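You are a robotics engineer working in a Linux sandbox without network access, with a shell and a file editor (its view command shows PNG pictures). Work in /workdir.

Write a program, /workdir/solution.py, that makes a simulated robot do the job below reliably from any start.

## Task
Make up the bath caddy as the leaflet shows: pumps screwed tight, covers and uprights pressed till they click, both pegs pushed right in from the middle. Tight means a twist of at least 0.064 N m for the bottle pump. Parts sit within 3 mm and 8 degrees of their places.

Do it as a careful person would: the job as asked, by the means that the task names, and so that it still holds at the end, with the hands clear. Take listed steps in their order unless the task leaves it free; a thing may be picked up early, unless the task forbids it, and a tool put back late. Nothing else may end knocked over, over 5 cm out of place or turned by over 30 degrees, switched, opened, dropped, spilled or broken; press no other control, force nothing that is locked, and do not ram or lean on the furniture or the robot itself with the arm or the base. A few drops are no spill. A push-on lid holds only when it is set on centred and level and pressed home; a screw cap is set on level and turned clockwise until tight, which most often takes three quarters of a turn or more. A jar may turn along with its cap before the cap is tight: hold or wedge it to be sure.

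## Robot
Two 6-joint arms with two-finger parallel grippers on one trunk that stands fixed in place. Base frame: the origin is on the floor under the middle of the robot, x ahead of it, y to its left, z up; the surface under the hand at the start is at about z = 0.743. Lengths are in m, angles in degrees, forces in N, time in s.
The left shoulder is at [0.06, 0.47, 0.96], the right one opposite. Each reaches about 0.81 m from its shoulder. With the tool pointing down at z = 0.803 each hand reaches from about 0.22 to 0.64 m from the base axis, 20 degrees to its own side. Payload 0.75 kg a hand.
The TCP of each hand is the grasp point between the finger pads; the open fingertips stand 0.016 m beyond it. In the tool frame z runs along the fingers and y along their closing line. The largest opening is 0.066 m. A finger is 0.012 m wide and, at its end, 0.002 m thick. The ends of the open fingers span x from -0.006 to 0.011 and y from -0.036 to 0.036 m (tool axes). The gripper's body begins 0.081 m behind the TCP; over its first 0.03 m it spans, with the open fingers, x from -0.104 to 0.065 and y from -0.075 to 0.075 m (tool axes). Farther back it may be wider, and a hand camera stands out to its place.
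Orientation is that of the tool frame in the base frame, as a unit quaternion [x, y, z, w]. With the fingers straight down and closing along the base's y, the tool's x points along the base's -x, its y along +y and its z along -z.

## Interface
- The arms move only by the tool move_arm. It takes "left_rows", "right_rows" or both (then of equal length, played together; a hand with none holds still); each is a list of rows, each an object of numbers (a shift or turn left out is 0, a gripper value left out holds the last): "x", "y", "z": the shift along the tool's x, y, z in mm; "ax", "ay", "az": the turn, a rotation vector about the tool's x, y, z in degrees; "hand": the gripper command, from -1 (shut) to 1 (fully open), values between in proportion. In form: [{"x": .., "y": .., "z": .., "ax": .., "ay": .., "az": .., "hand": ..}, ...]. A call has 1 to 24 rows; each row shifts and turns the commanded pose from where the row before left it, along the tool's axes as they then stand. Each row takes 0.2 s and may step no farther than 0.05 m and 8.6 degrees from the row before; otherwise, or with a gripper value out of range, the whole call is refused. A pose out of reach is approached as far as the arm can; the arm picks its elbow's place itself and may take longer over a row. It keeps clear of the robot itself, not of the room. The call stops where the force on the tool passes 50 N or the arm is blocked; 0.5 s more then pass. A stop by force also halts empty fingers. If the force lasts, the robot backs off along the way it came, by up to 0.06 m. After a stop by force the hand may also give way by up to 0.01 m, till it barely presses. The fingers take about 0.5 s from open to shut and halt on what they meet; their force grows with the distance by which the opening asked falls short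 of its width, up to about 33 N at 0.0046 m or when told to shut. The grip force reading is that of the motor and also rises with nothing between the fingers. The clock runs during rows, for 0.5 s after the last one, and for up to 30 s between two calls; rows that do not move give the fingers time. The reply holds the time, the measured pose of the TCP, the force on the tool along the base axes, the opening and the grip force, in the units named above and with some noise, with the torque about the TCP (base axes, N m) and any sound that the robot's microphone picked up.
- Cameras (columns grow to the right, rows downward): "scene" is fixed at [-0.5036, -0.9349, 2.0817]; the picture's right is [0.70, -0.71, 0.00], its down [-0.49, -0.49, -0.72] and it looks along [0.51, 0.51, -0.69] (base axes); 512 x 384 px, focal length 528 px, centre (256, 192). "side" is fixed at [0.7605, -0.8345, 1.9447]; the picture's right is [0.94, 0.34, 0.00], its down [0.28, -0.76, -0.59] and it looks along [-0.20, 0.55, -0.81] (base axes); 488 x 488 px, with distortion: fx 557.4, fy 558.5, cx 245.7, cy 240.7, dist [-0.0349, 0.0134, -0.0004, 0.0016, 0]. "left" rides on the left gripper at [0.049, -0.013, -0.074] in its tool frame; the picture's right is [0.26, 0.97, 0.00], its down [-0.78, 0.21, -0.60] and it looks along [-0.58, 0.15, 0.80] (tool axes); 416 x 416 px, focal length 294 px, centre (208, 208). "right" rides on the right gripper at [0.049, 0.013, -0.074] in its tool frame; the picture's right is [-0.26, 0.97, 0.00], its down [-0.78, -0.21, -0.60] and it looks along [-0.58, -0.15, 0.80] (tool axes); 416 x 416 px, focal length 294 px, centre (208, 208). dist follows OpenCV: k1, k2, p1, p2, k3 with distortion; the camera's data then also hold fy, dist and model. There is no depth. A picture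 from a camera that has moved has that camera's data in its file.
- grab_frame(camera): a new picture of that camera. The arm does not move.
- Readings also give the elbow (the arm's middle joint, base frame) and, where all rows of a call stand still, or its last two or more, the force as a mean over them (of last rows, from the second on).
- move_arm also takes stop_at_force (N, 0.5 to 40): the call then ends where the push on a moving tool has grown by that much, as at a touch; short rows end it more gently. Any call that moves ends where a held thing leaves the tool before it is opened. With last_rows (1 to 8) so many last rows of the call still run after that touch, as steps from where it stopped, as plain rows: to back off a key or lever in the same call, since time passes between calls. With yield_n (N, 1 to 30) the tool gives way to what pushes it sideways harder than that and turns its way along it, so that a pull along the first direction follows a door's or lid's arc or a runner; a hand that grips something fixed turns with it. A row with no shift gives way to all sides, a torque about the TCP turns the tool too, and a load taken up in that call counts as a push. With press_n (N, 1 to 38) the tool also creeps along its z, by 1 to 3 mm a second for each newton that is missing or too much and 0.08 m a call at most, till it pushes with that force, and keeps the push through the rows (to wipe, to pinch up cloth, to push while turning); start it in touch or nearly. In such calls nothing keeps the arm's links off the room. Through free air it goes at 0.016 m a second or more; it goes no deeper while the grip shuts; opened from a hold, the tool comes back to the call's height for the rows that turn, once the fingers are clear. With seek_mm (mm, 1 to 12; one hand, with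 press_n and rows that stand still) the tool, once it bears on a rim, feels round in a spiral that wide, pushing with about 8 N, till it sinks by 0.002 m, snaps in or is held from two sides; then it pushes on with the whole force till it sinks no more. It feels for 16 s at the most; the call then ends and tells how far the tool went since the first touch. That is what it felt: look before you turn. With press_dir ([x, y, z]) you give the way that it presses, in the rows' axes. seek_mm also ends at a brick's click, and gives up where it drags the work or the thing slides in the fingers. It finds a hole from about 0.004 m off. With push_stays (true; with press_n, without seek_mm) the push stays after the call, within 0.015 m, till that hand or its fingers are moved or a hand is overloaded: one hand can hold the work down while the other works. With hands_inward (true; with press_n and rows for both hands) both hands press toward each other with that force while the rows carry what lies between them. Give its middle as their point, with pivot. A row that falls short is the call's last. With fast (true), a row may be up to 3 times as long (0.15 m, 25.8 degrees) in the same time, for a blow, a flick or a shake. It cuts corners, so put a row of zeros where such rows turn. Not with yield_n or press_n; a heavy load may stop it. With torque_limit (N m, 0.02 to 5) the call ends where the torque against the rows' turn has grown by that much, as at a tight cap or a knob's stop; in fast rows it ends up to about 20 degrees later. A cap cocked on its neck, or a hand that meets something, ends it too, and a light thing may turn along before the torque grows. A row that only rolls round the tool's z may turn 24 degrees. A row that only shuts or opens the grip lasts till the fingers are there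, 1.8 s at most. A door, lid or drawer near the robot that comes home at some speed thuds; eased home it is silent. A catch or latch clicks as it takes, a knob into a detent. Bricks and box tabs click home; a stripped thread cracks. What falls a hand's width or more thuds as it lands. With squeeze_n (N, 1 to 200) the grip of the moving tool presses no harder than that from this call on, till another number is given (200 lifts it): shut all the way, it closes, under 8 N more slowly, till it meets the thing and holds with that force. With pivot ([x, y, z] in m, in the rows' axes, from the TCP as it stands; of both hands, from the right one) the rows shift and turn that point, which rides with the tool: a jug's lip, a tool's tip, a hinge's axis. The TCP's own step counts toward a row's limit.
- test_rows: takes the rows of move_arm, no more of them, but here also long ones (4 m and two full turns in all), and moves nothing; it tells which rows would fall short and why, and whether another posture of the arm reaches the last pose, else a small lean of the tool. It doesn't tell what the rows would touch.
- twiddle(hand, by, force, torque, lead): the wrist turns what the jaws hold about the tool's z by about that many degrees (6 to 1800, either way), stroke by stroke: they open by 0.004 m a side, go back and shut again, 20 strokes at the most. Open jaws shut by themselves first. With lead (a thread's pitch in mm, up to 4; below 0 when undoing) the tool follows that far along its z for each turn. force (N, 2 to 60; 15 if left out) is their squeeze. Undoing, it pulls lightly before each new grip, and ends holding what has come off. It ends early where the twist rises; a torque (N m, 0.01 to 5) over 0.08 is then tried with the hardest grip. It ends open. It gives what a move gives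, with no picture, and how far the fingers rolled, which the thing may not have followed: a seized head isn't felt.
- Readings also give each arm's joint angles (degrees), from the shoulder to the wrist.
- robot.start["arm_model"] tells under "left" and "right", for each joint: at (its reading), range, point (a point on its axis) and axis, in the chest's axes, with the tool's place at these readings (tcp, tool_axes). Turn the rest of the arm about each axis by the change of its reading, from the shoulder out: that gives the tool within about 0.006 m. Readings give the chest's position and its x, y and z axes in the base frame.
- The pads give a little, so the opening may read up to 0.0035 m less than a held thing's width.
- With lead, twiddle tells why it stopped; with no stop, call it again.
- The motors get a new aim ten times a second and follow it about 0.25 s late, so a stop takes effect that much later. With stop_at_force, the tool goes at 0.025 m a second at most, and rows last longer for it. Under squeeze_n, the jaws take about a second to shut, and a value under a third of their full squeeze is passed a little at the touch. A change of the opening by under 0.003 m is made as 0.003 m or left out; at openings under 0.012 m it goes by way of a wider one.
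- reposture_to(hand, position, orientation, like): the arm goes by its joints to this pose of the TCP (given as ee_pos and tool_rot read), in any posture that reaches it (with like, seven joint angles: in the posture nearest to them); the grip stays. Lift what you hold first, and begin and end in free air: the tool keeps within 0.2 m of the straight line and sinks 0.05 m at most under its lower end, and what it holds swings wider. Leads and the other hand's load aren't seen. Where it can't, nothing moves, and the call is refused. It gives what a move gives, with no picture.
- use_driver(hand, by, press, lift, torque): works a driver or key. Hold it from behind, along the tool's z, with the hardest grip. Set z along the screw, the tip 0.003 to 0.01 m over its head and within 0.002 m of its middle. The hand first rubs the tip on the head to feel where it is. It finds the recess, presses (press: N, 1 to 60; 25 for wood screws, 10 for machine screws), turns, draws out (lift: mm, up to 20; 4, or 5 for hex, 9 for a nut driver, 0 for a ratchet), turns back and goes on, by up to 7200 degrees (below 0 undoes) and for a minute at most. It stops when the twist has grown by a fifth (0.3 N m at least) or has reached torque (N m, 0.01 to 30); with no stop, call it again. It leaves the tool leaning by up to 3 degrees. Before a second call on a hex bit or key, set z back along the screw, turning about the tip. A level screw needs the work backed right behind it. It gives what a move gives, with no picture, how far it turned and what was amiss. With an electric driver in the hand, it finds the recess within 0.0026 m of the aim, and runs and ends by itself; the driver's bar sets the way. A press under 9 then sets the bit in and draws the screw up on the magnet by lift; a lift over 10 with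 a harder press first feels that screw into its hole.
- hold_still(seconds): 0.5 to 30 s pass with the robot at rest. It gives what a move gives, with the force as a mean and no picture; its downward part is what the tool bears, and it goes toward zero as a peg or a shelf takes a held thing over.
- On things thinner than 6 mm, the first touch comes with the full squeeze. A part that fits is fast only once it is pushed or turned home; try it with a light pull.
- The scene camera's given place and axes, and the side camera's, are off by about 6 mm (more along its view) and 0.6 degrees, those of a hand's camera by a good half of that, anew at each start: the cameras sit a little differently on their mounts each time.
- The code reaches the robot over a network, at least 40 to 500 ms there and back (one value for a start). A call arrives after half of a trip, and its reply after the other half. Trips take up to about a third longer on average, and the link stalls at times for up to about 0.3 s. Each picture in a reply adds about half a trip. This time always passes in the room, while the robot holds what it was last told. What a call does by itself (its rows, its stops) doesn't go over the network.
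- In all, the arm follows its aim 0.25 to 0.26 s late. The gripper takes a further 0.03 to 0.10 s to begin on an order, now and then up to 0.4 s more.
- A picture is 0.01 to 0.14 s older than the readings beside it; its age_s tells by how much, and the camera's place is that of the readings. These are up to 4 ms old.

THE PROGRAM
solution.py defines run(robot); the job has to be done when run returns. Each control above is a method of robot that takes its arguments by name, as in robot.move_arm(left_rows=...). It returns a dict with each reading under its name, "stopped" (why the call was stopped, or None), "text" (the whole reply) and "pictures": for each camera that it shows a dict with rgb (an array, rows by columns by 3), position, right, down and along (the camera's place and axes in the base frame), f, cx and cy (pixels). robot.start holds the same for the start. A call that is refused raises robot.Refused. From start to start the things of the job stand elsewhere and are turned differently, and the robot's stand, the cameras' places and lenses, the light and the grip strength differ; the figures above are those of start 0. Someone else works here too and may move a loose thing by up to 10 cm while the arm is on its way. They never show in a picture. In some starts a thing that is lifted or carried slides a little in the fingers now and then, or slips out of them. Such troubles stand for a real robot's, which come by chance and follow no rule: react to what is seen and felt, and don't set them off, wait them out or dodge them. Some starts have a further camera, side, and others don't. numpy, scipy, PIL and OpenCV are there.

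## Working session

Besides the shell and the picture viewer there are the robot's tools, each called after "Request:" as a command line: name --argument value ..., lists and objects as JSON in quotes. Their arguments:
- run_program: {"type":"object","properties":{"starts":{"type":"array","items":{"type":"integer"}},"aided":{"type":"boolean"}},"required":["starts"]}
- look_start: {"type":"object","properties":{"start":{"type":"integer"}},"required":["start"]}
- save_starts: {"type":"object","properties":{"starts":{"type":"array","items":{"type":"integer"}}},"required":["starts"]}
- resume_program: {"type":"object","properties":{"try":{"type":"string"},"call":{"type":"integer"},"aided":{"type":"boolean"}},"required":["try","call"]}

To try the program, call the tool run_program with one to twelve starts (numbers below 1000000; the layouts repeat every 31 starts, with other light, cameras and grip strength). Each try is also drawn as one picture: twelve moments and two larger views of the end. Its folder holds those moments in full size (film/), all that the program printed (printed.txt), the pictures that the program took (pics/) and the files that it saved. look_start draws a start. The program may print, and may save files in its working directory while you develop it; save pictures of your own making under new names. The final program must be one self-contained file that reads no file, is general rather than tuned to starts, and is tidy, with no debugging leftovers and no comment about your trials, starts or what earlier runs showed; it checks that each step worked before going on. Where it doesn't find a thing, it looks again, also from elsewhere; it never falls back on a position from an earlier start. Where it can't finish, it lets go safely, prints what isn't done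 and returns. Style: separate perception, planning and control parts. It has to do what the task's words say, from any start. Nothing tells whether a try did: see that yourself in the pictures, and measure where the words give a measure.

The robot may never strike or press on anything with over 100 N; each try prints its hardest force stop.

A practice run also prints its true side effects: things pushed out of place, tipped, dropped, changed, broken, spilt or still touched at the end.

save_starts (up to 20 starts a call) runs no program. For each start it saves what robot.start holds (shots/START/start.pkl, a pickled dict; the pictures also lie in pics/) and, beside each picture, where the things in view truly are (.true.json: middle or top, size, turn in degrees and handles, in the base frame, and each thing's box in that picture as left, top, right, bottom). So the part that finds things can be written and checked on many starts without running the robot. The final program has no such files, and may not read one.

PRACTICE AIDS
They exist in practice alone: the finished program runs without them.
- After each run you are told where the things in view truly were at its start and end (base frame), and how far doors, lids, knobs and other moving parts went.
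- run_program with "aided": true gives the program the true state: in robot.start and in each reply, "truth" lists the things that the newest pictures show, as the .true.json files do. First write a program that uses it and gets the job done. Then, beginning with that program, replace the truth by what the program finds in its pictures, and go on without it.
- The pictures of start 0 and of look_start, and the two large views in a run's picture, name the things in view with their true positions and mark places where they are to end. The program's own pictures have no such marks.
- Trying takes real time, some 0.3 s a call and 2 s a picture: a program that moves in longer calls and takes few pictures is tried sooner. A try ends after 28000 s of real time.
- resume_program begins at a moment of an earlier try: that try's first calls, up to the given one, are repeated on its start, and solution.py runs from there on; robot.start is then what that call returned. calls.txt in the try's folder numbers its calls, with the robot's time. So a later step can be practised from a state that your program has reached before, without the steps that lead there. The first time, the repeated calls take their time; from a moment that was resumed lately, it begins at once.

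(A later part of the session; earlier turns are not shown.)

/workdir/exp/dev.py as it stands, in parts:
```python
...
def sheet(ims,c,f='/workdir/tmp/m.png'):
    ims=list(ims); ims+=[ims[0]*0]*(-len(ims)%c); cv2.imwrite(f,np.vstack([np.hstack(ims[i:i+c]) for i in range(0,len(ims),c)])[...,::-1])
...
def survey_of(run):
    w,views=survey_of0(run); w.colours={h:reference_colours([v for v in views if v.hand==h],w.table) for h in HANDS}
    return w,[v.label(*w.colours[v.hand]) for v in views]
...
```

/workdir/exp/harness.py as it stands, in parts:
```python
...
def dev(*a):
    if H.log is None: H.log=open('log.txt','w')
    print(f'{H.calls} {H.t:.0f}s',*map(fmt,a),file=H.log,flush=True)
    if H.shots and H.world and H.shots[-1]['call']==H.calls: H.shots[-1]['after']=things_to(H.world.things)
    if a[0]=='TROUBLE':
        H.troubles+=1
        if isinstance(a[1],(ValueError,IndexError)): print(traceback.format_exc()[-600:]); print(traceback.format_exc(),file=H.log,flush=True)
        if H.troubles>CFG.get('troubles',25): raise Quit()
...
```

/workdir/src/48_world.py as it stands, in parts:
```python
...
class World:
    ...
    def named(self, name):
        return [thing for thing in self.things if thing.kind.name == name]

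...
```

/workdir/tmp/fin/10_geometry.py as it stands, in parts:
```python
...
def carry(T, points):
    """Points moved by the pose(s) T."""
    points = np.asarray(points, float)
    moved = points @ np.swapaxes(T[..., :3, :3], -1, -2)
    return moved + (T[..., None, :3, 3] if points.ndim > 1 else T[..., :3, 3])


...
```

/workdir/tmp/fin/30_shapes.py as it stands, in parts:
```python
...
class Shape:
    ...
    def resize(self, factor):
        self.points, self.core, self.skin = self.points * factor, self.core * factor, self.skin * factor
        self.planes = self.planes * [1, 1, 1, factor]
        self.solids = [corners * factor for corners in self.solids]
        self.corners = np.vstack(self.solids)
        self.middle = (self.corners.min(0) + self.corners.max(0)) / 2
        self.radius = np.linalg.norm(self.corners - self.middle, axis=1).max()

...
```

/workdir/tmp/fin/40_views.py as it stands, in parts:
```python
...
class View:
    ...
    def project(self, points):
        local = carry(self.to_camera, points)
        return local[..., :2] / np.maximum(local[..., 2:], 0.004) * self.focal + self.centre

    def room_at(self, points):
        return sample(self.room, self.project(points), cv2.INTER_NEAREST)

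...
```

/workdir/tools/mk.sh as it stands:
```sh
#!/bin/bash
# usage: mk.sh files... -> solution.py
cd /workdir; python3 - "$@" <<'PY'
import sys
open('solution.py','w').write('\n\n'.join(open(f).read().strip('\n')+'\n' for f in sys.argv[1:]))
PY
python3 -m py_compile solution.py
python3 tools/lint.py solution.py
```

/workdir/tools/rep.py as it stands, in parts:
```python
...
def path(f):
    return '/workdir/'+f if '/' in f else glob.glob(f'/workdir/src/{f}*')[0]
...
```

Request:
run_program --starts '[55,57,58,61,90,122]'

```text
start 55: the program ran to its end; ended at 2486 s after 1184 calls; force stops 0; side effects: none; picture: runs/052_start55/film.png
truly, at the start (base frame, m): caddy base middle [0.414, 0.049, 0.763], turned -177.0 degrees; blue refill bottle middle [0.684, 0.299, 0.795], turned 33.0 degrees; pink refill bottle middle [0.347, 0.187, 0.795], turned 97.0 degrees; green refill bottle middle [0.599, 0.442, 0.795], turned -32.0 degrees; yellow refill bottle middle [0.599, 0.333, 0.795], turned 7.0 degrees; orange wrapped soap middle [0.611, 0.007, 0.78], turned -26.0 degrees; black wrapped soap middle [0.741, -0.347, 0.78], turned -35.0 degrees; wooden bath token middle [0.544, -0.361, 0.789], turned -94.0 degrees; caddy handle middle [0.337, -0.234, 0.755], turned -103.0 degrees; locking peg middle [0.403, -0.401, 0.758], turned -84.0 degrees; locking peg middle [0.45, -0.36, 0.758], turned -70.0 degrees; bottle pump middle [0.491, 0.395, 0.807], turned -94.0 degrees; clear pump cover middle [0.423, 0.187, 0.769], turned 2.0 degrees; bottle pump middle [0.465, 0.341, 0.806], turned -28.0 degrees; clear pump cover middle [0.311, 0.277, 0.769], turned -168.0 degrees; bottle pump middle [0.451, 0.282, 0.769], turned -62.0 degrees
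truly, at the end (base frame, m): caddy base middle [0.384, 0.005, 0.763], turned -96.0 degrees; blue refill bottle middle [0.337, -0.057, 0.801], turned -96.0 degrees; pink refill bottle middle [0.351, 0.074, 0.801], turned -96.0 degrees; green refill bottle middle [0.417, -0.065, 0.801], turned -96.0 degrees; yellow refill bottle middle [0.43, 0.066, 0.801], turned -6.0 degrees; orange wrapped soap middle [0.345, 0.008, 0.787], turned -96.0 degrees; black wrapped soap middle [0.424, 0.0, 0.787], turned -96.0 degrees; wooden bath token middle [0.384, 0.004, 0.792], turned 84.0 degrees; caddy handle middle [0.384, 0.004, 0.916], turned 84.0 degrees; locking peg middle [0.394, 0.113, 0.931], turned 84.0 degrees; locking peg middle [0.372, -0.104, 0.931], turned -96.0 degrees; bottle pump middle [0.337, -0.057, 0.823], turned 66.0 degrees; clear pump cover middle [0.43, 0.066, 0.854], turned 98.0 degrees; bottle pump middle [0.351, 0.074, 0.823], turned 142.0 degrees; clear pump cover middle [0.351, 0.074, 0.854], turned 54.0 degrees; bottle pump middle [0.43, 0.066, 0.823], turned -9.0 degrees
done 20 of 20; troubles 3 cpu 197

start 57: the program ran to its end; ended at 2595 s after 1241 calls; force stops 0; side effects: none; picture: runs/052_start57/film.png
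truly, at the start (base frame, m): caddy base middle [0.5, -0.032, 0.746], turned -58.0 degrees; blue refill bottle middle [0.307, 0.466, 0.774], turned -20.0 degrees; pink refill bottle middle [0.63, 0.491, 0.774], turned 65.0 degrees; green refill bottle middle [0.408, 0.51, 0.774], turned 54.0 degrees; yellow refill bottle middle [0.688, 0.309, 0.774], turned 147.0 degrees; orange wrapped soap middle [0.457, -0.293, 0.761], turned 116.0 degrees; black wrapped soap middle [0.335, -0.109, 0.761], turned 94.0 degrees; wooden bath token middle [0.612, -0.345, 0.769], turned -86.0 degrees; caddy handle middle [0.377, -0.341, 0.739], turned -72.0 degrees; locking peg middle [0.515, -0.408, 0.741], turned -145.0 degrees; locking peg middle [0.693, -0.456, 0.741], turned -22.0 degrees; bottle pump middle [0.502, 0.362, 0.745], turned 150.0 degrees; clear pump cover middle [0.35, 0.173, 0.751], turned 12.0 degrees; bottle pump middle [0.46, 0.316, 0.785], turned -86.0 degrees; clear pump cover middle [0.268, 0.292, 0.751], turned 123.0 degrees; bottle pump middle [0.414, 0.311, 0.745], turned 170.0 degrees
truly, at the end (base frame, m): caddy base middle [0.369, -0.041, 0.746], turned -94.0 degrees; blue refill bottle middle [0.408, 0.015, 0.78], turned 86.0 degrees; pink refill bottle middle [0.4, -0.102, 0.78], turned -94.0 degrees; green refill bottle middle [0.338, 0.019, 0.78], turned 176.0 degrees; yellow refill bottle middle [0.329, -0.097, 0.78], turned 86.0 degrees; orange wrapped soap middle [0.405, -0.043, 0.767], turned -94.0 degrees; black wrapped soap middle [0.334, -0.038, 0.767], turned -94.0 degrees; wooden bath token middle [0.369, -0.041, 0.771], turned -94.0 degrees; caddy handle middle [0.369, -0.041, 0.882], turned 86.0 degrees; locking peg middle [0.376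, 0.055, 0.895], turned 87.0 degrees; locking peg middle [0.362, -0.137, 0.895], turned -94.0 degrees; bottle pump middle [0.408, 0.015, 0.799], turned 134.0 degrees; clear pump cover middle [0.408, 0.015, 0.826], turned 66.0 degrees; bottle pump middle [0.338, 0.019, 0.799], turned 176.0 degrees; clear pump cover middle [0.338, 0.019, 0.826], turned 92.0 degrees; bottle pump middle [0.329, -0.097, 0.799], turned -100.0 degrees
done 20 of 20; troubles 5 cpu 190

start 58: the program ran to its end; ended at 2788 s after 1329 calls; force stops 0; side effects: none; picture: runs/052_start58/film.png
truly, at the start (base frame, m): caddy base middle [0.509, 0.007, 0.754], turned -9.0 degrees; blue refill bottle middle [0.507, 0.508, 0.786], turned -175.0 degrees; pink refill bottle middle [0.337, 0.132, 0.786], turned -108.0 degrees; green refill bottle middle [0.643, 0.264, 0.786], turned 13.0 degrees; yellow refill bottle middle [0.598, 0.16, 0.786], turned 108.0 degrees; orange wrapped soap middle [0.309, 0.008, 0.771], turned 39.0 degrees; black wrapped soap middle [0.32, -0.139, 0.771], turned 138.0 degrees; wooden bath token middle [0.543, -0.409, 0.78], turned -97.0 degrees; caddy handle middle [0.386, -0.26, 0.745], turned -14.0 degrees; locking peg middle [0.469, -0.514, 0.748], turned 70.0 degrees; locking peg middle [0.381, -0.427, 0.748], turned -132.0 degrees; bottle pump middle [0.492, 0.427, 0.759], turned -162.0 degrees; clear pump cover middle [0.405, 0.14, 0.766], turned -88.0 degrees; bottle pump middle [0.521, 0.283, 0.798], turned -97.0 degrees; clear pump cover middle [0.369, 0.259, 0.766], turned -62.0 degrees; bottle pump middle [0.472, 0.168, 0.754], turned -15.0 degrees
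truly, at the end (base frame, m): caddy base middle [0.412, -0.046, 0.754], turned -64.0 degrees; blue refill bottle middle [0.42, 0.032, 0.793], turned 116.0 degrees; pink refill bottle middle [0.478, -0.089, 0.793], turned -64.0 degrees; green refill bottle middle [0.346, -0.005, 0.793], turned -64.0 degrees; yellow refill bottle middle [0.404, -0.125, 0.793], turned 115.0 degrees; orange wrapped soap middle [0.449, -0.029, 0.778], turned 116.0 degrees; black wrapped soap middle [0.375, -0.065, 0.778], turned -64.0 degrees; wooden bath token middle [0.412, -0.046, 0.783], turned -64.0 degrees; caddy handle middle [0.412, -0.047, 0.911], turned -64.0 degrees; locking peg middle [0.364, 0.054, 0.926], turned 116.0 degrees; locking peg middle [0.461, -0.147, 0.926], turned -64.0 degrees; bottle pump middle [0.42, 0.032, 0.815], turned 60.0 degrees; clear pump cover middle [0.42, 0.032, 0.846], turned 114.0 degrees; bottle pump middle [0.478, -0.089, 0.815], turned -70.0 degrees; clear pump cover middle [0.478, -0.089, 0.846], turned 178.0 degrees; bottle pump middle [0.404, -0.125, 0.815], turned 65.0 degrees
done 20 of 20; troubles 4 cpu 211

start 61: the program ran to its end; ended at 3214 s after 1281 calls; force stops 0; side effects: none; picture: runs/052_start61/film.png
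truly, at the start (base frame, m): caddy base middle [0.532, -0.024, 0.746], turned -88.0 degrees; blue refill bottle middle [0.363, 0.221, 0.774], turned 67.0 degrees; pink refill bottle middle [0.679, 0.093, 0.774], turned 168.0 degrees; green refill bottle middle [0.767, 0.313, 0.774], turned -65.0 degrees; yellow refill bottle middle [0.603, 0.2, 0.774], turned -94.0 degrees; orange wrapped soap middle [0.453, -0.257, 0.761], turned -55.0 degrees; black wrapped soap middle [0.756, -0.262, 0.761], turned 111.0 degrees; wooden bath token middle [0.604, -0.371, 0.768], turned -93.0 degrees; caddy handle middle [0.371, -0.112, 0.738], turned -100.0 degrees; locking peg middle [0.372, -0.378, 0.741], turned 15.0 degrees; locking peg middle [0.649, -0.416, 0.741], turned -117.0 degrees; bottle pump middle [0.634, 0.432, 0.745], turned 64.0 degrees; clear pump cover middle [0.372, 0.15, 0.751], turned 56.0 degrees; bottle pump middle [0.5, 0.341, 0.75], turned -73.0 degrees; clear pump cover middle [0.35, 0.305, 0.751], turned -177.0 degrees; bottle pump middle [0.466, 0.256, 0.746], turned -133.0 degrees
truly, at the end (base frame, m): caddy base middle [0.371, -0.034, 0.746], turned -102.0 degrees; blue refill bottle middle [0.417, 0.015, 0.779], turned 168.0 degrees; pink refill bottle middle [0.393, -0.098, 0.779], turned 168.0 degrees; green refill bottle middle [0.348, 0.03, 0.779], turned 168.0 degrees; yellow refill bottle middle [0.324, -0.084, 0.779], turned 168.0 degrees; orange wrapped soap middle [0.405, -0.041, 0.766], turned -102.0 degrees; black wrapped soap middle [0.335, -0.027, 0.766], turned -102.0 degrees; wooden bath token middle [0.371, -0.033, 0.771], turned -102.0 degrees; caddy handle middle [0.371, -0.034, 0.881], turned 78.0 degrees; locking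 peg middle [0.391, 0.06, 0.895], turned 78.0 degrees; locking peg middle [0.351, -0.129, 0.895], turned -101.0 degrees; bottle pump middle [0.348, 0.03, 0.798], turned 122.0 degrees; clear pump cover middle [0.417, 0.015, 0.826], turned 76.0 degrees; bottle pump middle [0.324, -0.084, 0.798], turned -167.0 degrees; clear pump cover middle [0.348, 0.03, 0.826], turned 66.0 degrees; bottle pump middle [0.393, -0.098, 0.798], turned -151.0 degrees
done 20 of 20; troubles 3 cpu 171

start 90: the program ran to its end; ended at 2845 s after 1338 calls; force stops 0; side effects: none; picture: runs/052_start90/film.png
truly, at the start (base frame, m): caddy base middle [0.479, -0.004, 0.763], turned -96.0 degrees; blue refill bottle middle [0.339, 0.237, 0.794], turned -170.0 degrees; pink refill bottle middle [0.668, 0.282, 0.794], turned 137.0 degrees; green refill bottle middle [0.344, 0.358, 0.794], turned -14.0 degrees; yellow refill bottle middle [0.676, 0.369, 0.794], turned -164.0 degrees; orange wrapped soap middle [0.315, 0.003, 0.779], turned 168.0 degrees; black wrapped soap middle [0.628, -0.349, 0.779], turned 177.0 degrees; wooden bath token middle [0.576, -0.333, 0.788], turned -94.0 degrees; caddy handle middle [0.36, -0.281, 0.754], turned 118.0 degrees; locking peg middle [0.488, -0.365, 0.757], turned 176.0 degrees; locking peg middle [0.49, -0.245, 0.757], turned 166.0 degrees; bottle pump middle [0.535, 0.525, 0.762], turned 25.0 degrees; clear pump cover middle [0.355, 0.126, 0.768], turned -110.0 degrees; bottle pump middle [0.475, 0.375, 0.762], turned 174.0 degrees; clear pump cover middle [0.46, 0.188, 0.775], turned -69.0 degrees; bottle pump middle [0.561, 0.292, 0.768], turned -73.0 degrees
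truly, at the end (base frame, m): caddy base middle [0.408, -0.046, 0.763], turned -66.0 degrees; blue refill bottle middle [0.418, 0.029, 0.8], turned -158.0 degrees; pink refill bottle middle [0.47, -0.089, 0.8], turned 112.0 degrees; green refill bottle middle [0.346, -0.003, 0.8], turned -67.0 degrees; yellow refill bottle middle [0.398, -0.121, 0.8], turned 113.0 degrees; orange wrapped soap middle [0.445, -0.03, 0.786], turned 114.0 degrees; black wrapped soap middle [0.373, -0.062, 0.786], turned -66.0 degrees; wooden bath token middle [0.408, -0.047, 0.791], turned 114.0 degrees; caddy handle middle [0.408, -0.046, 0.913], turned -66.0 degrees; locking peg middle [0.452, -0.144, 0.928], turned -66.0 degrees; locking peg middle [0.366, 0.052, 0.928], turned 114.0 degrees; bottle pump middle [0.418, 0.029, 0.821], turned 152.0 degrees; clear pump cover middle [0.47, -0.089, 0.851], turned 14.0 degrees; bottle pump middle [0.346, -0.003, 0.821], turned -91.0 degrees; clear pump cover middle [0.418, 0.029, 0.851], turned -1.0 degrees; bottle pump middle [0.398, -0.121, 0.821], turned -142.0 degrees
done 20 of 20; troubles 6 cpu 202

start 122: the program ran to its end; ended at 2395 s after 1197 calls; force stops 0; side effects: none; picture: runs/052_start122/film.png
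truly, at the start (base frame, m): caddy base middle [0.518, -0.067, 0.748], turned -84.0 degrees; blue refill bottle middle [0.422, 0.421, 0.777], turned 115.0 degrees; pink refill bottle middle [0.592, 0.254, 0.777], turned -18.0 degrees; green refill bottle middle [0.646, 0.064, 0.777], turned -88.0 degrees; yellow refill bottle middle [0.572, 0.141, 0.777], turned -48.0 degrees; orange wrapped soap middle [0.689, -0.087, 0.764], turned 111.0 degrees; black wrapped soap middle [0.388, -0.03, 0.764], turned 163.0 degrees; wooden bath token middle [0.654, -0.408, 0.772], turned -84.0 degrees; caddy handle middle [0.406, -0.363, 0.741], turned -96.0 degrees; locking peg middle [0.613, -0.559, 0.743], turned -30.0 degrees; locking peg middle [0.556, -0.498, 0.743], turned -54.0 degrees; bottle pump middle [0.479, 0.316, 0.788], turned -84.0 degrees; clear pump cover middle [0.361, 0.049, 0.753], turned -10.0 degrees; bottle pump middle [0.372, 0.251, 0.753], turned -172.0 degrees; clear pump cover middle [0.365, 0.17, 0.753], turned -122.0 degrees; bottle pump middle [0.454, 0.193, 0.753], turned 127.0 degrees
truly, at the end (base frame, m): caddy base middle [0.375, -0.006, 0.748], turned -80.0 degrees; blue refill bottle middle [0.401, 0.06, 0.783], turned 10.0 degrees; pink refill bottle middle [0.421, -0.059, 0.783], turned 10.0 degrees; green refill bottle middle [0.328, 0.046, 0.783], turned -170.0 degrees; yellow refill bottle middle [0.349, -0.072, 0.783], turned -80.0 degrees; orange wrapped soap middle [0.412, 0.0, 0.77], turned 100.0 degrees; black wrapped soap middle [0.339, -0.012, 0.77], turned 100.0 degrees; wooden bath token middle [0.375, -0.005, 0.775], turned -80.0 degrees; caddy handle middle [0.375, -0.005, 0.889], turned 100.0 degrees; locking peg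 middle [0.357, 0.093, 0.903], turned 100.0 degrees; locking peg middle [0.392, -0.105, 0.903], turned -80.0 degrees; bottle pump middle [0.421, -0.059, 0.803], turned -21.0 degrees; clear pump cover middle [0.421, -0.059, 0.831], turned 78.0 degrees; bottle pump middle [0.401, 0.06, 0.803], turned -117.0 degrees; clear pump cover middle [0.401, 0.06, 0.831], turned 84.0 degrees; bottle pump middle [0.328, 0.046, 0.803], turned -72.0 degrees
done 20 of 20; troubles 3 cpu 180
```

```bash
cd /workdir; for s in 55 57 58 61 90 122; do echo "== $s clicks $(grep -c -E 'heard:.*(click|snap)' runs/052_start$s/log.txt) thuds $(grep -c -E 'heard:.*thud' runs/052_start$s/log.txt)"; grep TROUBLE runs/052_start$s/log.txt | cut -c1-120; done; ls runs/052_start55/film | tr '\n' ' '; python - <<'E'
import cv2,glob,numpy as np
ims=[]
for s in (55,57,58,61,90,122):
    im=cv2.imread(f'/workdir/runs/052_start{s}/film.png'); ims.append(cv2.resize(im[400:600,985:1255],None,fx=1.9,fy=1.9,interpolation=cv2.INTER_CUBIC))
cv2.imwrite('/workdir/tmp/m.png',np.vstack([np.hstack(ims[:3]),np.hstack(ims[3:])]))
E
```

```text
== 55 clicks 6 thuds 0
346 665s TROUBLE the pump does not come up
728 1602s TROUBLE the cover is upside down
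948 2018s TROUBLE things have moved at the upright
== 57 clicks 6 thuds 0
129 267s TROUBLE the base has slipped out of the fingers
515 1096s TROUBLE the caddy is not where it was
568 1202s TROUBLE the right arm was stopped (stopped in row 8 (right hand): the held thing left the tool; the commanded 
571 1206s TROUBLE the caddy is not where it was
812 1750s TROUBLE the caddy is not where it was
== 58 clicks 6 thuds 0
449 930s TROUBLE things have moved at the pump
889 1968s TROUBLE the cover has slipped out of the fingers
1029 2232s TROUBLE the cover is upside down
1072 2309s TROUBLE the cover is upside down
== 61 clicks 6 thuds 0
193 477s TROUBLE the fingers have met something at the black soap
284 670s TROUBLE the fingers have met something at the pink bottle
776 1985s TROUBLE the front right pump does not go in
== 90 clicks 6 thuds 0
467 992s TROUBLE things have moved at the pump
654 1457s TROUBLE things have moved at the pump
798 1770s TROUBLE things have moved at the cover
944 2049s TROUBLE the cover is upside down
987 2136s TROUBLE the cover is upside down
1067 2296s TROUBLE the front right cover does not sit right
== 122 clicks 6 thuds 0
313 578s TROUBLE the green bottle is askew in the fingers
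829 1708s TROUBLE the back left cover is not fast yet
963 1947s TROUBLE the front right cover does not sit right
00_0s.png 01_59s.png 02_124s.png 03_205s.png 04_367s.png 05_567s.png 06_869s.png 07_1084s.png 08_1335s.png 09_1649s.png 10_2035s.png 11_2486s.png 
```

View /workdir/tmp/m.png

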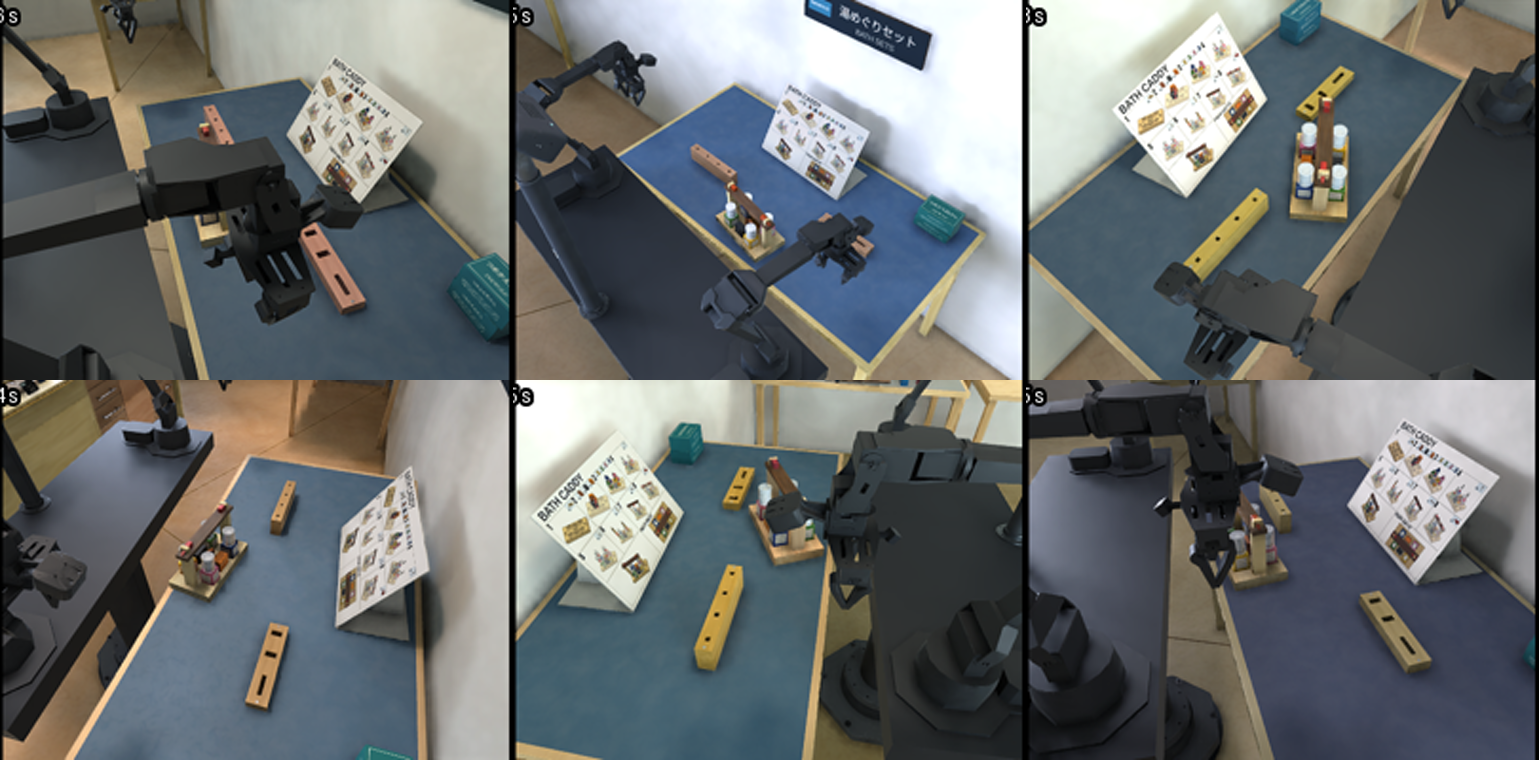

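```bash
cd /workdir && export OMP_NUM_THREADS=1 && tools/lg 052_start57 500 530 | cut -c1-130 | tail -12; echo; tools/lg 052_start57 560 612 | cut -c1-130 | head -24; echo;  tools/lg 052_start122 815 845 | cut -c1-130 | head -26; cat > exp/leaf.py <<'E'
exec(open('/workdir/exp/dev.py').read())
ims=[]
for r in sorted(glob.glob('/workdir/runs/05[12]_start*')):
    w,views=survey_of(os.path.basename(r)); L=w.named('leaflet')[0]
    Q=carry(L.pose,np.array([[.085,0,.16],[.085,-.22,.16],[.005,-.22,0],[.005,0,0]])); G=np.array([a*(b*Q[0]+(1-b)*Q[1])+(1-a)*(b*Q[3]+(1-b)*Q[2]) for a in np.linspace(.1,.7,6) for b in np.linspace(.1,.6,6)])
    v=max(views,key=lambda v:(v.room_at(G)>0).mean()-.3*np.linalg.norm(v.eye-G.mean(0)))
    H=cv2.getPerspectiveTransform(np.float32(v.project(Q)),np.float32([[0,0],[260,0],[260,210],[0,210]])); ims.append(cv2.warpPerspective(v.image,H,(260,210)))
sheet(ims,4)
E
python exp/leaf.py
```

```text
502 grip [1.2 0.3 0.6 0.3 -0.2 -0.3] 23.0
504    >> stopped in row 19 (right hand): the held thing left the tool
505 twist 0.06 [6.8 6.6 0] -23.0
506 stroke 26.1 652.4 True False [1.8 -5.5 -11.1] 0.00
510 grip [0.6 0.6 1.4 0 0.1 -0] 0.00
510 stroke 0.00 652.4 False False [0.6 0.6 1.4] 0.00
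515 caddy 0.39 371
515 TROUBLE the caddy is not where it was

560    >> stopped in row 13 (right hand): the torque grew by the amount asked
561 twist 0.05 [3.3 4.7 0.1] 0.00
562 stroke 16.1 73.9 True False [0 -2.2 -2.7] 23.0
566 grip [0.8 0.4 0.9 -0 -0.1 0.1] 21.9
567    >> stopped in row 8 (right hand): the held thing left the tool
568 TROUBLE the right arm was stopped (stopped in row 8 (right hand): the held thing left the tool; the commanded pose i
571 caddy 0.17 381
571 TROUBLE the caddy is not where it was
589 caddy 0.58 370 [-0.2 -0.2 0.1 -0.1 -0.5 -1.1]
589 host [-0.3 -0.9 0]
592 grip [0.2 -0.1 -0.1 -0.1 -0.1 -0] 23.0
594    >> stopped in row 3 (right hand): the torque grew by the amount asked
595 twist 0.00 [-5.1 -5.4 -1.3] 0.00
596 stroke 3.27 3.27 True False [0.1 0.1 -0.7] 23.0
599 grip [-0.5 -0.5 -0.7 -0.2 0 -0.3] 23.0
601    >> stopped in row 5 (right hand): the torque grew by the amount asked
602 twist 0.03 [-0.7 -0.6 0.7] 0.00
603 stroke 5.12 8.39 True True [-0.7 -0.7 -1.2] 23.0
607 caddy 0.67 376 [0 0 -0 0.1 -0.1 -0]
607 host [0.6 0.4 -0]
607 inspect 0.74 [0.2 0.1] [0.8 -0.4 -0.1]
607 ===== front left pump cpu 113 real 1815
607 MOVE pump left 52 final cost 0.73 1.26 at [460.6 317 783] tilt 0.41 q [-21 28 100 0 52 64]
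612 sight pump 0.89 [0.6 0.8]

815 press 17 [-0.6 2.3 1 0.4 -0.1 -0.1] [0.9 -0.4 19.9]
816 press 24 [-1 2.9 0.6 0.7 0.1 -0.1] [-2.6 1.9 26.5]
817 press 31 [-0.3 2.2 0.3 0.4 -0.2 -0.1] [6.7 -7.3 36.5]
818 press 38 [-0.7 2.6 0.3 0.6 -0 -0.1] [0.6 -1 41.3]
822 caddy 0.68 195 [0 0.2 0 -0 0 -0.4]
822 host [0.1 0.1 -0]
822 inspect 0.58 [0.7 1.8] [2 0.9 0.1]
829 caddy 0.54 684 [-0.6 -0.3 0.8 0 0.2 0.3]
829 host [-0.3 -0.7 0]
829 inspect more 0.89 [5.1 2] [0.9 1.2 4.5]
829 TROUBLE the back left cover is not fast yet
831 caddy 0.65 170 [0.7 0.4 -1.8 0.1 -0.3 -0.1]
831 host [0.3 0 -0]
837 press 10 [0.9 0.1 1.5 -0.2 -0.3 0.1] [-2.9 1.4 12.8]
838 press 17 [0.9 -0 0.8 -0.2 -0.3 0.1] [-1 1.5 19.4]
839    >> heard: snap
839 press 24 [-0.7 1.6 -3.3 0.4 0.2 0] [3.6 -5 26.1]
843 caddy 0.56 179 [-0.1 -0.3 0.9 -0.3 -0.1 0.3]
843 host [-0.8 1.3 -0]
843 inspect 0.83 [0.6 0.9] [0.6 1.1 -0.5]
843 ===== back right cover cpu 137 real 2540
843 MOVE cover left 6 final cost 2.65 3.34 at [385.7 326.8 750.8] tilt 45.0 q [-2 41 104 -40 68 149]
845 sight cover 0.86 [2.2 0.3]
```

View /workdir/tmp/m.png

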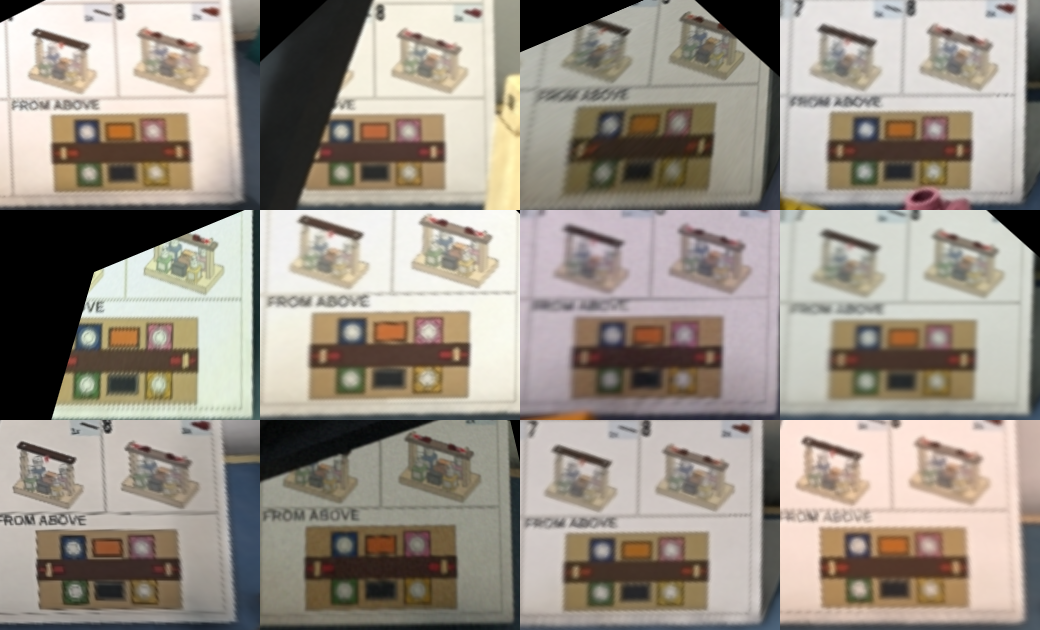

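```bash
cd /workdir && tools/final.sh && cp solution.py tmp/final_v1.py && rm -rf tmp/src_v1 && cp -r src tmp/src_v1 && md5sum solution.py && grep -n -i -E "#.*(start [0-9]|trial|earlier run|debug|todo)" solution.py; grep -n "print(" solution.py
```

```text
3035 solution.py
unused: []
attributes never read: set()
aee5f25cfbccd71226e47aa2a7b50764  solution.py
2252:            print(f"The {self.hand} arm keeps its command: {refusal}")
2848:                print(f"Trying again: {setback}.")
3035:    print("Not done: " + ", ".join(undone) + "." if undone else "The caddy is made up.")
```

Request:
run_program --starts '[1000,1001,1002,1003,1004,1005]'

```text
start 1000: the program ran to its end; ended at 2661 s after 1251 calls; force stops 0; side effects: none; picture: runs/053_start1000/film.png
truly, at the start (base frame, m): caddy base middle [0.497, 0.066, 0.745], turned -88.0 degrees; blue refill bottle middle [0.301, 0.364, 0.774], turned 72.0 degrees; pink refill bottle middle [0.661, 0.011, 0.774], turned 117.0 degrees; green refill bottle middle [0.601, 0.163, 0.774], turned -4.0 degrees; yellow refill bottle middle [0.765, 0.395, 0.774], turned -33.0 degrees; orange wrapped soap middle [0.747, -0.299, 0.761], turned -117.0 degrees; black wrapped soap middle [0.382, -0.042, 0.761], turned 10.0 degrees; wooden bath token middle [0.607, -0.283, 0.768], turned -88.0 degrees; caddy handle middle [0.349, -0.25, 0.738], turned -73.0 degrees; locking peg middle [0.471, -0.191, 0.74], turned -106.0 degrees; locking peg middle [0.458, -0.287, 0.74], turned -180.0 degrees; bottle pump middle [0.553, 0.435, 0.745], turned -50.0 degrees; clear pump cover middle [0.355, 0.193, 0.75], turned -60.0 degrees; bottle pump middle [0.578, 0.327, 0.745], turned 2.0 degrees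; clear pump cover middle [0.354, 0.268, 0.75], turned 89.0 degrees; bottle pump middle [0.49, 0.325, 0.785], turned -88.0 degrees
truly, at the end (base frame, m): caddy base middle [0.401, 0.002, 0.745], turned -94.0 degrees; blue refill bottle middle [0.442, 0.059, 0.78], turned 175.0 degrees; pink refill bottle middle [0.432, -0.06, 0.78], turned -4.0 degrees; green refill bottle middle [0.369, 0.064, 0.78], turned -94.0 degrees; yellow refill bottle middle [0.361, -0.053, 0.78], turned 176.0 degrees; orange wrapped soap middle [0.438, 0.0, 0.766], turned -94.0 degrees; black wrapped soap middle [0.365, 0.005, 0.766], turned 85.0 degrees; wooden bath token middle [0.401, 0.002, 0.771], turned -94.0 degrees; caddy handle middle [0.401, 0.002, 0.884], turned 85.0 degrees; locking peg middle [0.409, 0.1, 0.898], turned 84.0 degrees; locking peg middle [0.394, -0.096, 0.898], turned -94.0 degrees; bottle pump middle [0.361, -0.053, 0.799], turned -124.0 degrees; clear pump cover middle [0.442, 0.059, 0.827], turned 72.0 degrees; bottle pump middle [0.432, -0.06, 0.799], turned -95.0 degrees; clear pump cover middle [0.432, -0.06, 0.827], turned 177.0 degrees; bottle pump middle [0.369, 0.064, 0.799], turned 157.0 degrees
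Trying again: the base has slipped out of the fingers.
Trying again: the orange soap is askew in the fingers.
Trying again: the left arm has no clear way.
Trying again: the upright has slipped out of the fingers.
The caddy is made up.

start 1001: the program ran to its end; ended at 2287 s after 1123 calls; force stops 0; side effects: none; picture: runs/053_start1001/film.png
truly, at the start (base frame, m): caddy base middle [0.425, 0.005, 0.763], turned -17.0 degrees; blue refill bottle middle [0.318, 0.18, 0.795], turned -96.0 degrees; pink refill bottle middle [0.608, 0.376, 0.795], turned -99.0 degrees; green refill bottle middle [0.328, 0.292, 0.795], turned -164.0 degrees; yellow refill bottle middle [0.638, 0.084, 0.795], turned -28.0 degrees; orange wrapped soap middle [0.391, -0.195, 0.78], turned 135.0 degrees; black wrapped soap middle [0.603, -0.447, 0.78], turned -27.0 degrees; wooden bath token middle [0.546, -0.404, 0.789], turned -95.0 degrees; caddy handle middle [0.285, -0.316, 0.755], turned -93.0 degrees; locking peg middle [0.428, -0.41, 0.757], turned -88.0 degrees; locking peg middle [0.449, -0.351, 0.757], turned -175.0 degrees; bottle pump middle [0.607, 0.482, 0.762], turned -11.0 degrees; clear pump cover middle [0.404, 0.167, 0.775], turned -93.0 degrees; bottle pump middle [0.544, 0.353, 0.762], turned -10.0 degrees; clear pump cover middle [0.42, 0.261, 0.769], turned 83.0 degrees; bottle pump middle [0.497, 0.217, 0.807], turned -95.0 degrees
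truly, at the end (base frame, m): caddy base middle [0.373, -0.011, 0.763], turned -88.0 degrees; blue refill bottle middle [0.41, 0.057, 0.801], turned 2.0 degrees; pink refill bottle middle [0.416, -0.076, 0.801], turned 92.0 degrees; green refill bottle middle [0.329, 0.053, 0.801], turned 2.0 degrees; yellow refill bottle middle [0.335, -0.079, 0.801], turned -88.0 degrees; orange wrapped soap middle [0.414, -0.009, 0.787], turned -88.0 degrees; black wrapped soap middle [0.333, -0.013, 0.787], turned -88.0 degrees; wooden bath token middle [0.373, -0.011, 0.792], turned 92.0 degrees; caddy handle middle [0.373, -0.011, 0.917], turned 93.0 degrees; locking peg middle [0.378, -0.121, 0.933], turned -88.0 degrees; locking peg middle [0.368, 0.098, 0.933], turned 92.0 degrees; bottle pump middle [0.41, 0.057, 0.823], turned -156.0 degrees; clear pump cover middle [0.41, 0.057, 0.854], turned 25.0 degrees; bottle pump middle [0.335, -0.079, 0.823], turned 174.0 degrees; clear pump cover middle [0.329, 0.053, 0.854], turned 82.0 degrees; bottle pump middle [0.416, -0.076, 0.823], turned -163.0 degrees
Trying again: things have moved at the pump.
Trying again: the cover is upside down.
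Trying again: things have moved at the upright.
The caddy is made up.

start 1002: the program ran to its end; ended at 2677 s after 1193 calls; force stops 0; side effects: none; picture: runs/053_start1002/film.png
truly, at the start (base frame, m): caddy base middle [0.506, 0.031, 0.752], turned 6.0 degrees; blue refill bottle middle [0.586, 0.334, 0.782], turned -104.0 degrees; pink refill bottle middle [0.56, 0.206, 0.782], turned -96.0 degrees; green refill bottle middle [0.502, 0.546, 0.782], turned -114.0 degrees; yellow refill bottle middle [0.501, 0.472, 0.782], turned 139.0 degrees; orange wrapped soap middle [0.699, -0.258, 0.768], turned -14.0 degrees; black wrapped soap middle [0.52, -0.104, 0.768], turned -119.0 degrees; wooden bath token middle [0.59, -0.296, 0.776], turned -84.0 degrees; caddy handle middle [0.407, -0.205, 0.744], turned -58.0 degrees; locking peg middle [0.426, -0.374, 0.747], turned -115.0 degrees; locking peg middle [0.526, -0.36, 0.747], turned 3.0 degrees; bottle pump middle [0.366, 0.537, 0.751], turned 55.0 degrees; clear pump cover middle [0.296, 0.217, 0.757], turned -117.0 degrees; bottle pump middle [0.396, 0.415, 0.792], turned -43.0 degrees; clear pump cover middle [0.267, 0.291, 0.757], turned -21.0 degrees; bottle pump middle [0.428, 0.302, 0.792], turned -84.0 degrees
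truly, at the end (base frame, m): caddy base middle [0.381, 0.04, 0.752], turned 71.0 degrees; blue refill bottle middle [0.326, -0.005, 0.787], turned -19.0 degrees; green refill bottle middle [0.396, -0.03, 0.787], turned -109.0 degrees; yellow refill bottle middle [0.436, 0.085, 0.787], turned 71.0 degrees; orange wrapped soap middle [0.346, 0.052, 0.774], turned 71.0 degrees; black wrapped soap middle [0.417, 0.027, 0.774], turned -109.0 degrees; wooden bath token middle [0.382, 0.04, 0.779], turned -109.0 degrees; caddy handle middle [0.381, 0.04, 0.894], turned 71.0 degrees; locking peg middle [0.415, 0.135, 0.908], turned 71.0 degrees; locking peg middle [0.347, -0.055, 0.908], turned -109.0 degrees; bottle pump middle [0.326, -0.005, 0.808], turned 139.0 degrees; clear pump cover middle [0.326, -0.005, 0.836], turned 174.0 degrees; bottle pump middle [0.436, 0.085, 0.808], turned -151.0 degrees; clear pump cover middle [0.396, -0.03, 0.836], turned 153.0 degrees; bottle pump middle [0.396, -0.03, 0.808], turned 169.0 degrees; clear pump cover middle [0.366, 0.109, 0.836], turned 119.0 degrees
Trying again: the base has slipped out of the fingers.
Trying again: things have moved at the cover.
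Trying again: the cover is upside down.
Trying again: things have moved at the handle.
The caddy is made up.

start 1003: the program ran to its end; ended at 3053 s after 1283 calls; force stops 0; side effects: none; picture: runs/053_start1003/film.png
truly, at the start (base frame, m): caddy base middle [0.474, -0.013, 0.763], turned -95.0 degrees; blue refill bottle middle [0.593, 0.339, 0.795], turned 34.0 degrees; pink refill bottle middle [0.333, 0.014, 0.795], turned -131.0 degrees; green refill bottle middle [0.569, 0.227, 0.795], turned 19.0 degrees; yellow refill bottle middle [0.655, 0.189, 0.795], turned -37.0 degrees; orange wrapped soap middle [0.396, -0.204, 0.78], turned 170.0 degrees; black wrapped soap middle [0.346, -0.117, 0.78], turned 72.0 degrees; wooden bath token middle [0.54, -0.379, 0.789], turned -95.0 degrees; caddy handle middle [0.276, -0.369, 0.755], turned -99.0 degrees; locking peg middle [0.411, -0.359, 0.758], turned -142.0 degrees; locking peg middle [0.393, -0.429, 0.758], turned -140.0 degrees; bottle pump middle [0.501, 0.498, 0.769], turned -138.0 degrees; clear pump cover middle [0.439, 0.196, 0.769], turned -44.0 degrees; bottle pump middle [0.47, 0.365, 0.763], turned 162.0 degrees; clear pump cover middle [0.339, 0.281, 0.769], turned 80.0 degrees; bottle pump middle [0.498, 0.242, 0.807], turned -95.0 degrees
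truly, at the end (base frame, m): caddy base middle [0.392, -0.039, 0.763], turned -78.0 degrees; blue refill bottle middle [0.418, 0.034, 0.802], turned 12.0 degrees; pink refill bottle middle [0.445, -0.094, 0.802], turned 12.0 degrees; green refill bottle middle [0.338, 0.018, 0.802], turned -77.0 degrees; yellow refill bottle middle [0.366, -0.111, 0.802], turned -78.0 degrees; orange wrapped soap middle [0.432, -0.03, 0.787], turned -78.0 degrees; black wrapped soap middle [0.353, -0.047, 0.787], turned 102.0 degrees; wooden bath token middle [0.392, -0.038, 0.792], turned 102.0 degrees; caddy handle middle [0.392, -0.038, 0.918], turned 102.0 degrees; locking peg middle [0.37, 0.068, 0.933], turned 102.0 degrees; locking peg middle [0.414, -0.146, 0.933], turned -79.0 degrees; bottle pump middle [0.418, 0.034, 0.823], turned 43.0 degrees; clear pump cover middle [0.366, -0.111, 0.854], turned 34.0 degrees; bottle pump middle [0.366, -0.111, 0.823], turned -34.0 degrees; clear pump cover middle [0.418, 0.034, 0.854], turned -154.0 degrees; bottle pump middle [0.338, 0.018, 0.823], turned -130.0 degrees
Trying again: things have moved at the pump.
Trying again: the cover is upside down.
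Trying again: the cover is upside down.
Trying again: the caddy is not where it was.
The caddy is made up.

start 1004: the program ran to its end; ended at 2057 s after 1012 calls; force stops 0; side effects: none; picture: runs/053_start1004/film.png
truly, at the start (base frame, m): caddy base middle [0.44, 0.016, 0.758], turned -20.0 degrees; blue refill bottle middle [0.649, 0.485, 0.786], turned -92.0 degrees; pink refill bottle middle [0.581, 0.176, 0.786], turned -73.0 degrees; green refill bottle middle [0.364, 0.334, 0.786], turned -132.0 degrees; yellow refill bottle middle [0.632, 0.274, 0.786], turned 86.0 degrees; orange wrapped soap middle [0.328, -0.16, 0.773], turned 29.0 degrees; black wrapped soap middle [0.43, -0.356, 0.773], turned -37.0 degrees; wooden bath token middle [0.548, -0.339, 0.78], turned -96.0 degrees; caddy handle middle [0.322, -0.333, 0.75], turned 92.0 degrees; locking peg middle [0.487, -0.445, 0.753], turned 62.0 degrees; locking peg middle [0.456, -0.293, 0.753], turned 76.0 degrees; bottle pump middle [0.486, 0.45, 0.757], turned 160.0 degrees; clear pump cover middle [0.355, 0.194, 0.763], turned 180.0 degrees; bottle pump middle [0.519, 0.339, 0.796], turned -96.0 degrees; clear pump cover middle [0.432, 0.29, 0.763], turned 149.0 degrees; bottle pump middle [0.512, 0.279, 0.796], turned -96.0 degrees
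truly, at the end (base frame, m): caddy base middle [0.39, -0.001, 0.758], turned -93.0 degrees; blue refill bottle middle [0.429, 0.055, 0.792], turned 177.0 degrees; pink refill bottle middle [0.423, -0.061, 0.792], turned 177.0 degrees; green refill bottle middle [0.358, 0.059, 0.792], turned -3.0 degrees; yellow refill bottle middle [0.352, -0.058, 0.792], turned -3.0 degrees; orange wrapped soap middle [0.426, -0.003, 0.779], turned 88.0 degrees; black wrapped soap middle [0.355, 0.001, 0.779], turned -93.0 degrees; wooden bath token middle [0.39, -0.001, 0.783], turned -93.0 degrees; caddy handle middle [0.39, -0.001, 0.894], turned -93.0 degrees; locking peg middle [0.384, -0.098, 0.907], turned -92.0 degrees; locking peg middle [0.394, 0.096, 0.907], turned 86.0 degrees; bottle pump middle [0.429, 0.055, 0.811], turned -72.0 degrees; clear pump cover middle [0.423, -0.061, 0.838], turned 168.0 degrees; bottle pump middle [0.352, -0.058, 0.811], turned 9.0 degrees; clear pump cover middle [0.429, 0.055, 0.838], turned 89.0 degrees; bottle pump middle [0.358, 0.059, 0.811], turned 171.0 degrees
Trying again: the front left cover does not sit right.
Trying again: the fingers have met something at the handle.
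Trying again: things have moved at the handle.
The caddy is made up.

start 1005: the program ran to its end; ended at 2238 s after 1096 calls; force stops 0; side effects: none; picture: runs/053_start1005/film.png
truly, at the start (base frame, m): caddy base middle [0.417, -0.136, 0.754], turned -2.0 degrees; blue refill bottle middle [0.447, 0.379, 0.783], turned -133.0 degrees; pink refill bottle middle [0.349, -0.009, 0.783], turned -178.0 degrees; green refill bottle middle [0.595, 0.269, 0.783], turned 69.0 degrees; yellow refill bottle middle [0.427, 0.035, 0.783], turned 157.0 degrees; orange wrapped soap middle [0.3, -0.316, 0.769], turned -114.0 degrees; black wrapped soap middle [0.54, -0.025, 0.769], turned 40.0 degrees; wooden bath token middle [0.568, -0.431, 0.777], turned -93.0 degrees; caddy handle middle [0.376, -0.368, 0.746], turned -93.0 degrees; locking peg middle [0.451, -0.419, 0.748], turned 56.0 degrees; locking peg middle [0.514, -0.336, 0.748], turned -112.0 degrees; bottle pump middle [0.533, 0.417, 0.753], turned 128.0 degrees; clear pump cover middle [0.31, 0.068, 0.759], turned 3.0 degrees; bottle pump middle [0.485, 0.312, 0.793], turned 103.0 degrees; clear pump cover middle [0.348, 0.126, 0.765], turned -94.0 degrees; bottle pump middle [0.5, 0.185, 0.794], turned -93.0 degrees
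truly, at the end (base frame, m): caddy base middle [0.316, -0.047, 0.754], turned -92.0 degrees; blue refill bottle middle [0.354, 0.011, 0.789], turned -3.0 degrees; pink refill bottle middle [0.35, -0.109, 0.789], turned 178.0 degrees; green refill bottle middle [0.281, 0.014, 0.789], turned -92.0 degrees; yellow refill bottle middle [0.276, -0.106, 0.789], turned 178.0 degrees; orange wrapped soap middle [0.352, -0.049, 0.775], turned 88.0 degrees; black wrapped soap middle [0.278, -0.046, 0.775], turned -92.0 degrees; wooden bath token middle [0.315, -0.047, 0.78], turned 88.0 degrees; caddy handle middle [0.316, -0.047, 0.895], turned 88.0 degrees; locking peg middle [0.32, 0.053, 0.909], turned 87.0 degrees; locking peg middle [0.312, -0.148, 0.909], turned -92.0 degrees; bottle pump middle [0.354, 0.011, 0.809], turned 123.0 degrees; clear pump cover middle [0.276, -0.106, 0.837], turned 48.0 degrees; bottle pump middle [0.281, 0.014, 0.809], turned 69.0 degrees; clear pump cover middle [0.354, 0.011, 0.837], turned 130.0 degrees; bottle pump middle [0.35, -0.109, 0.809], turned 25.0 degrees
The caddy is made up.
```

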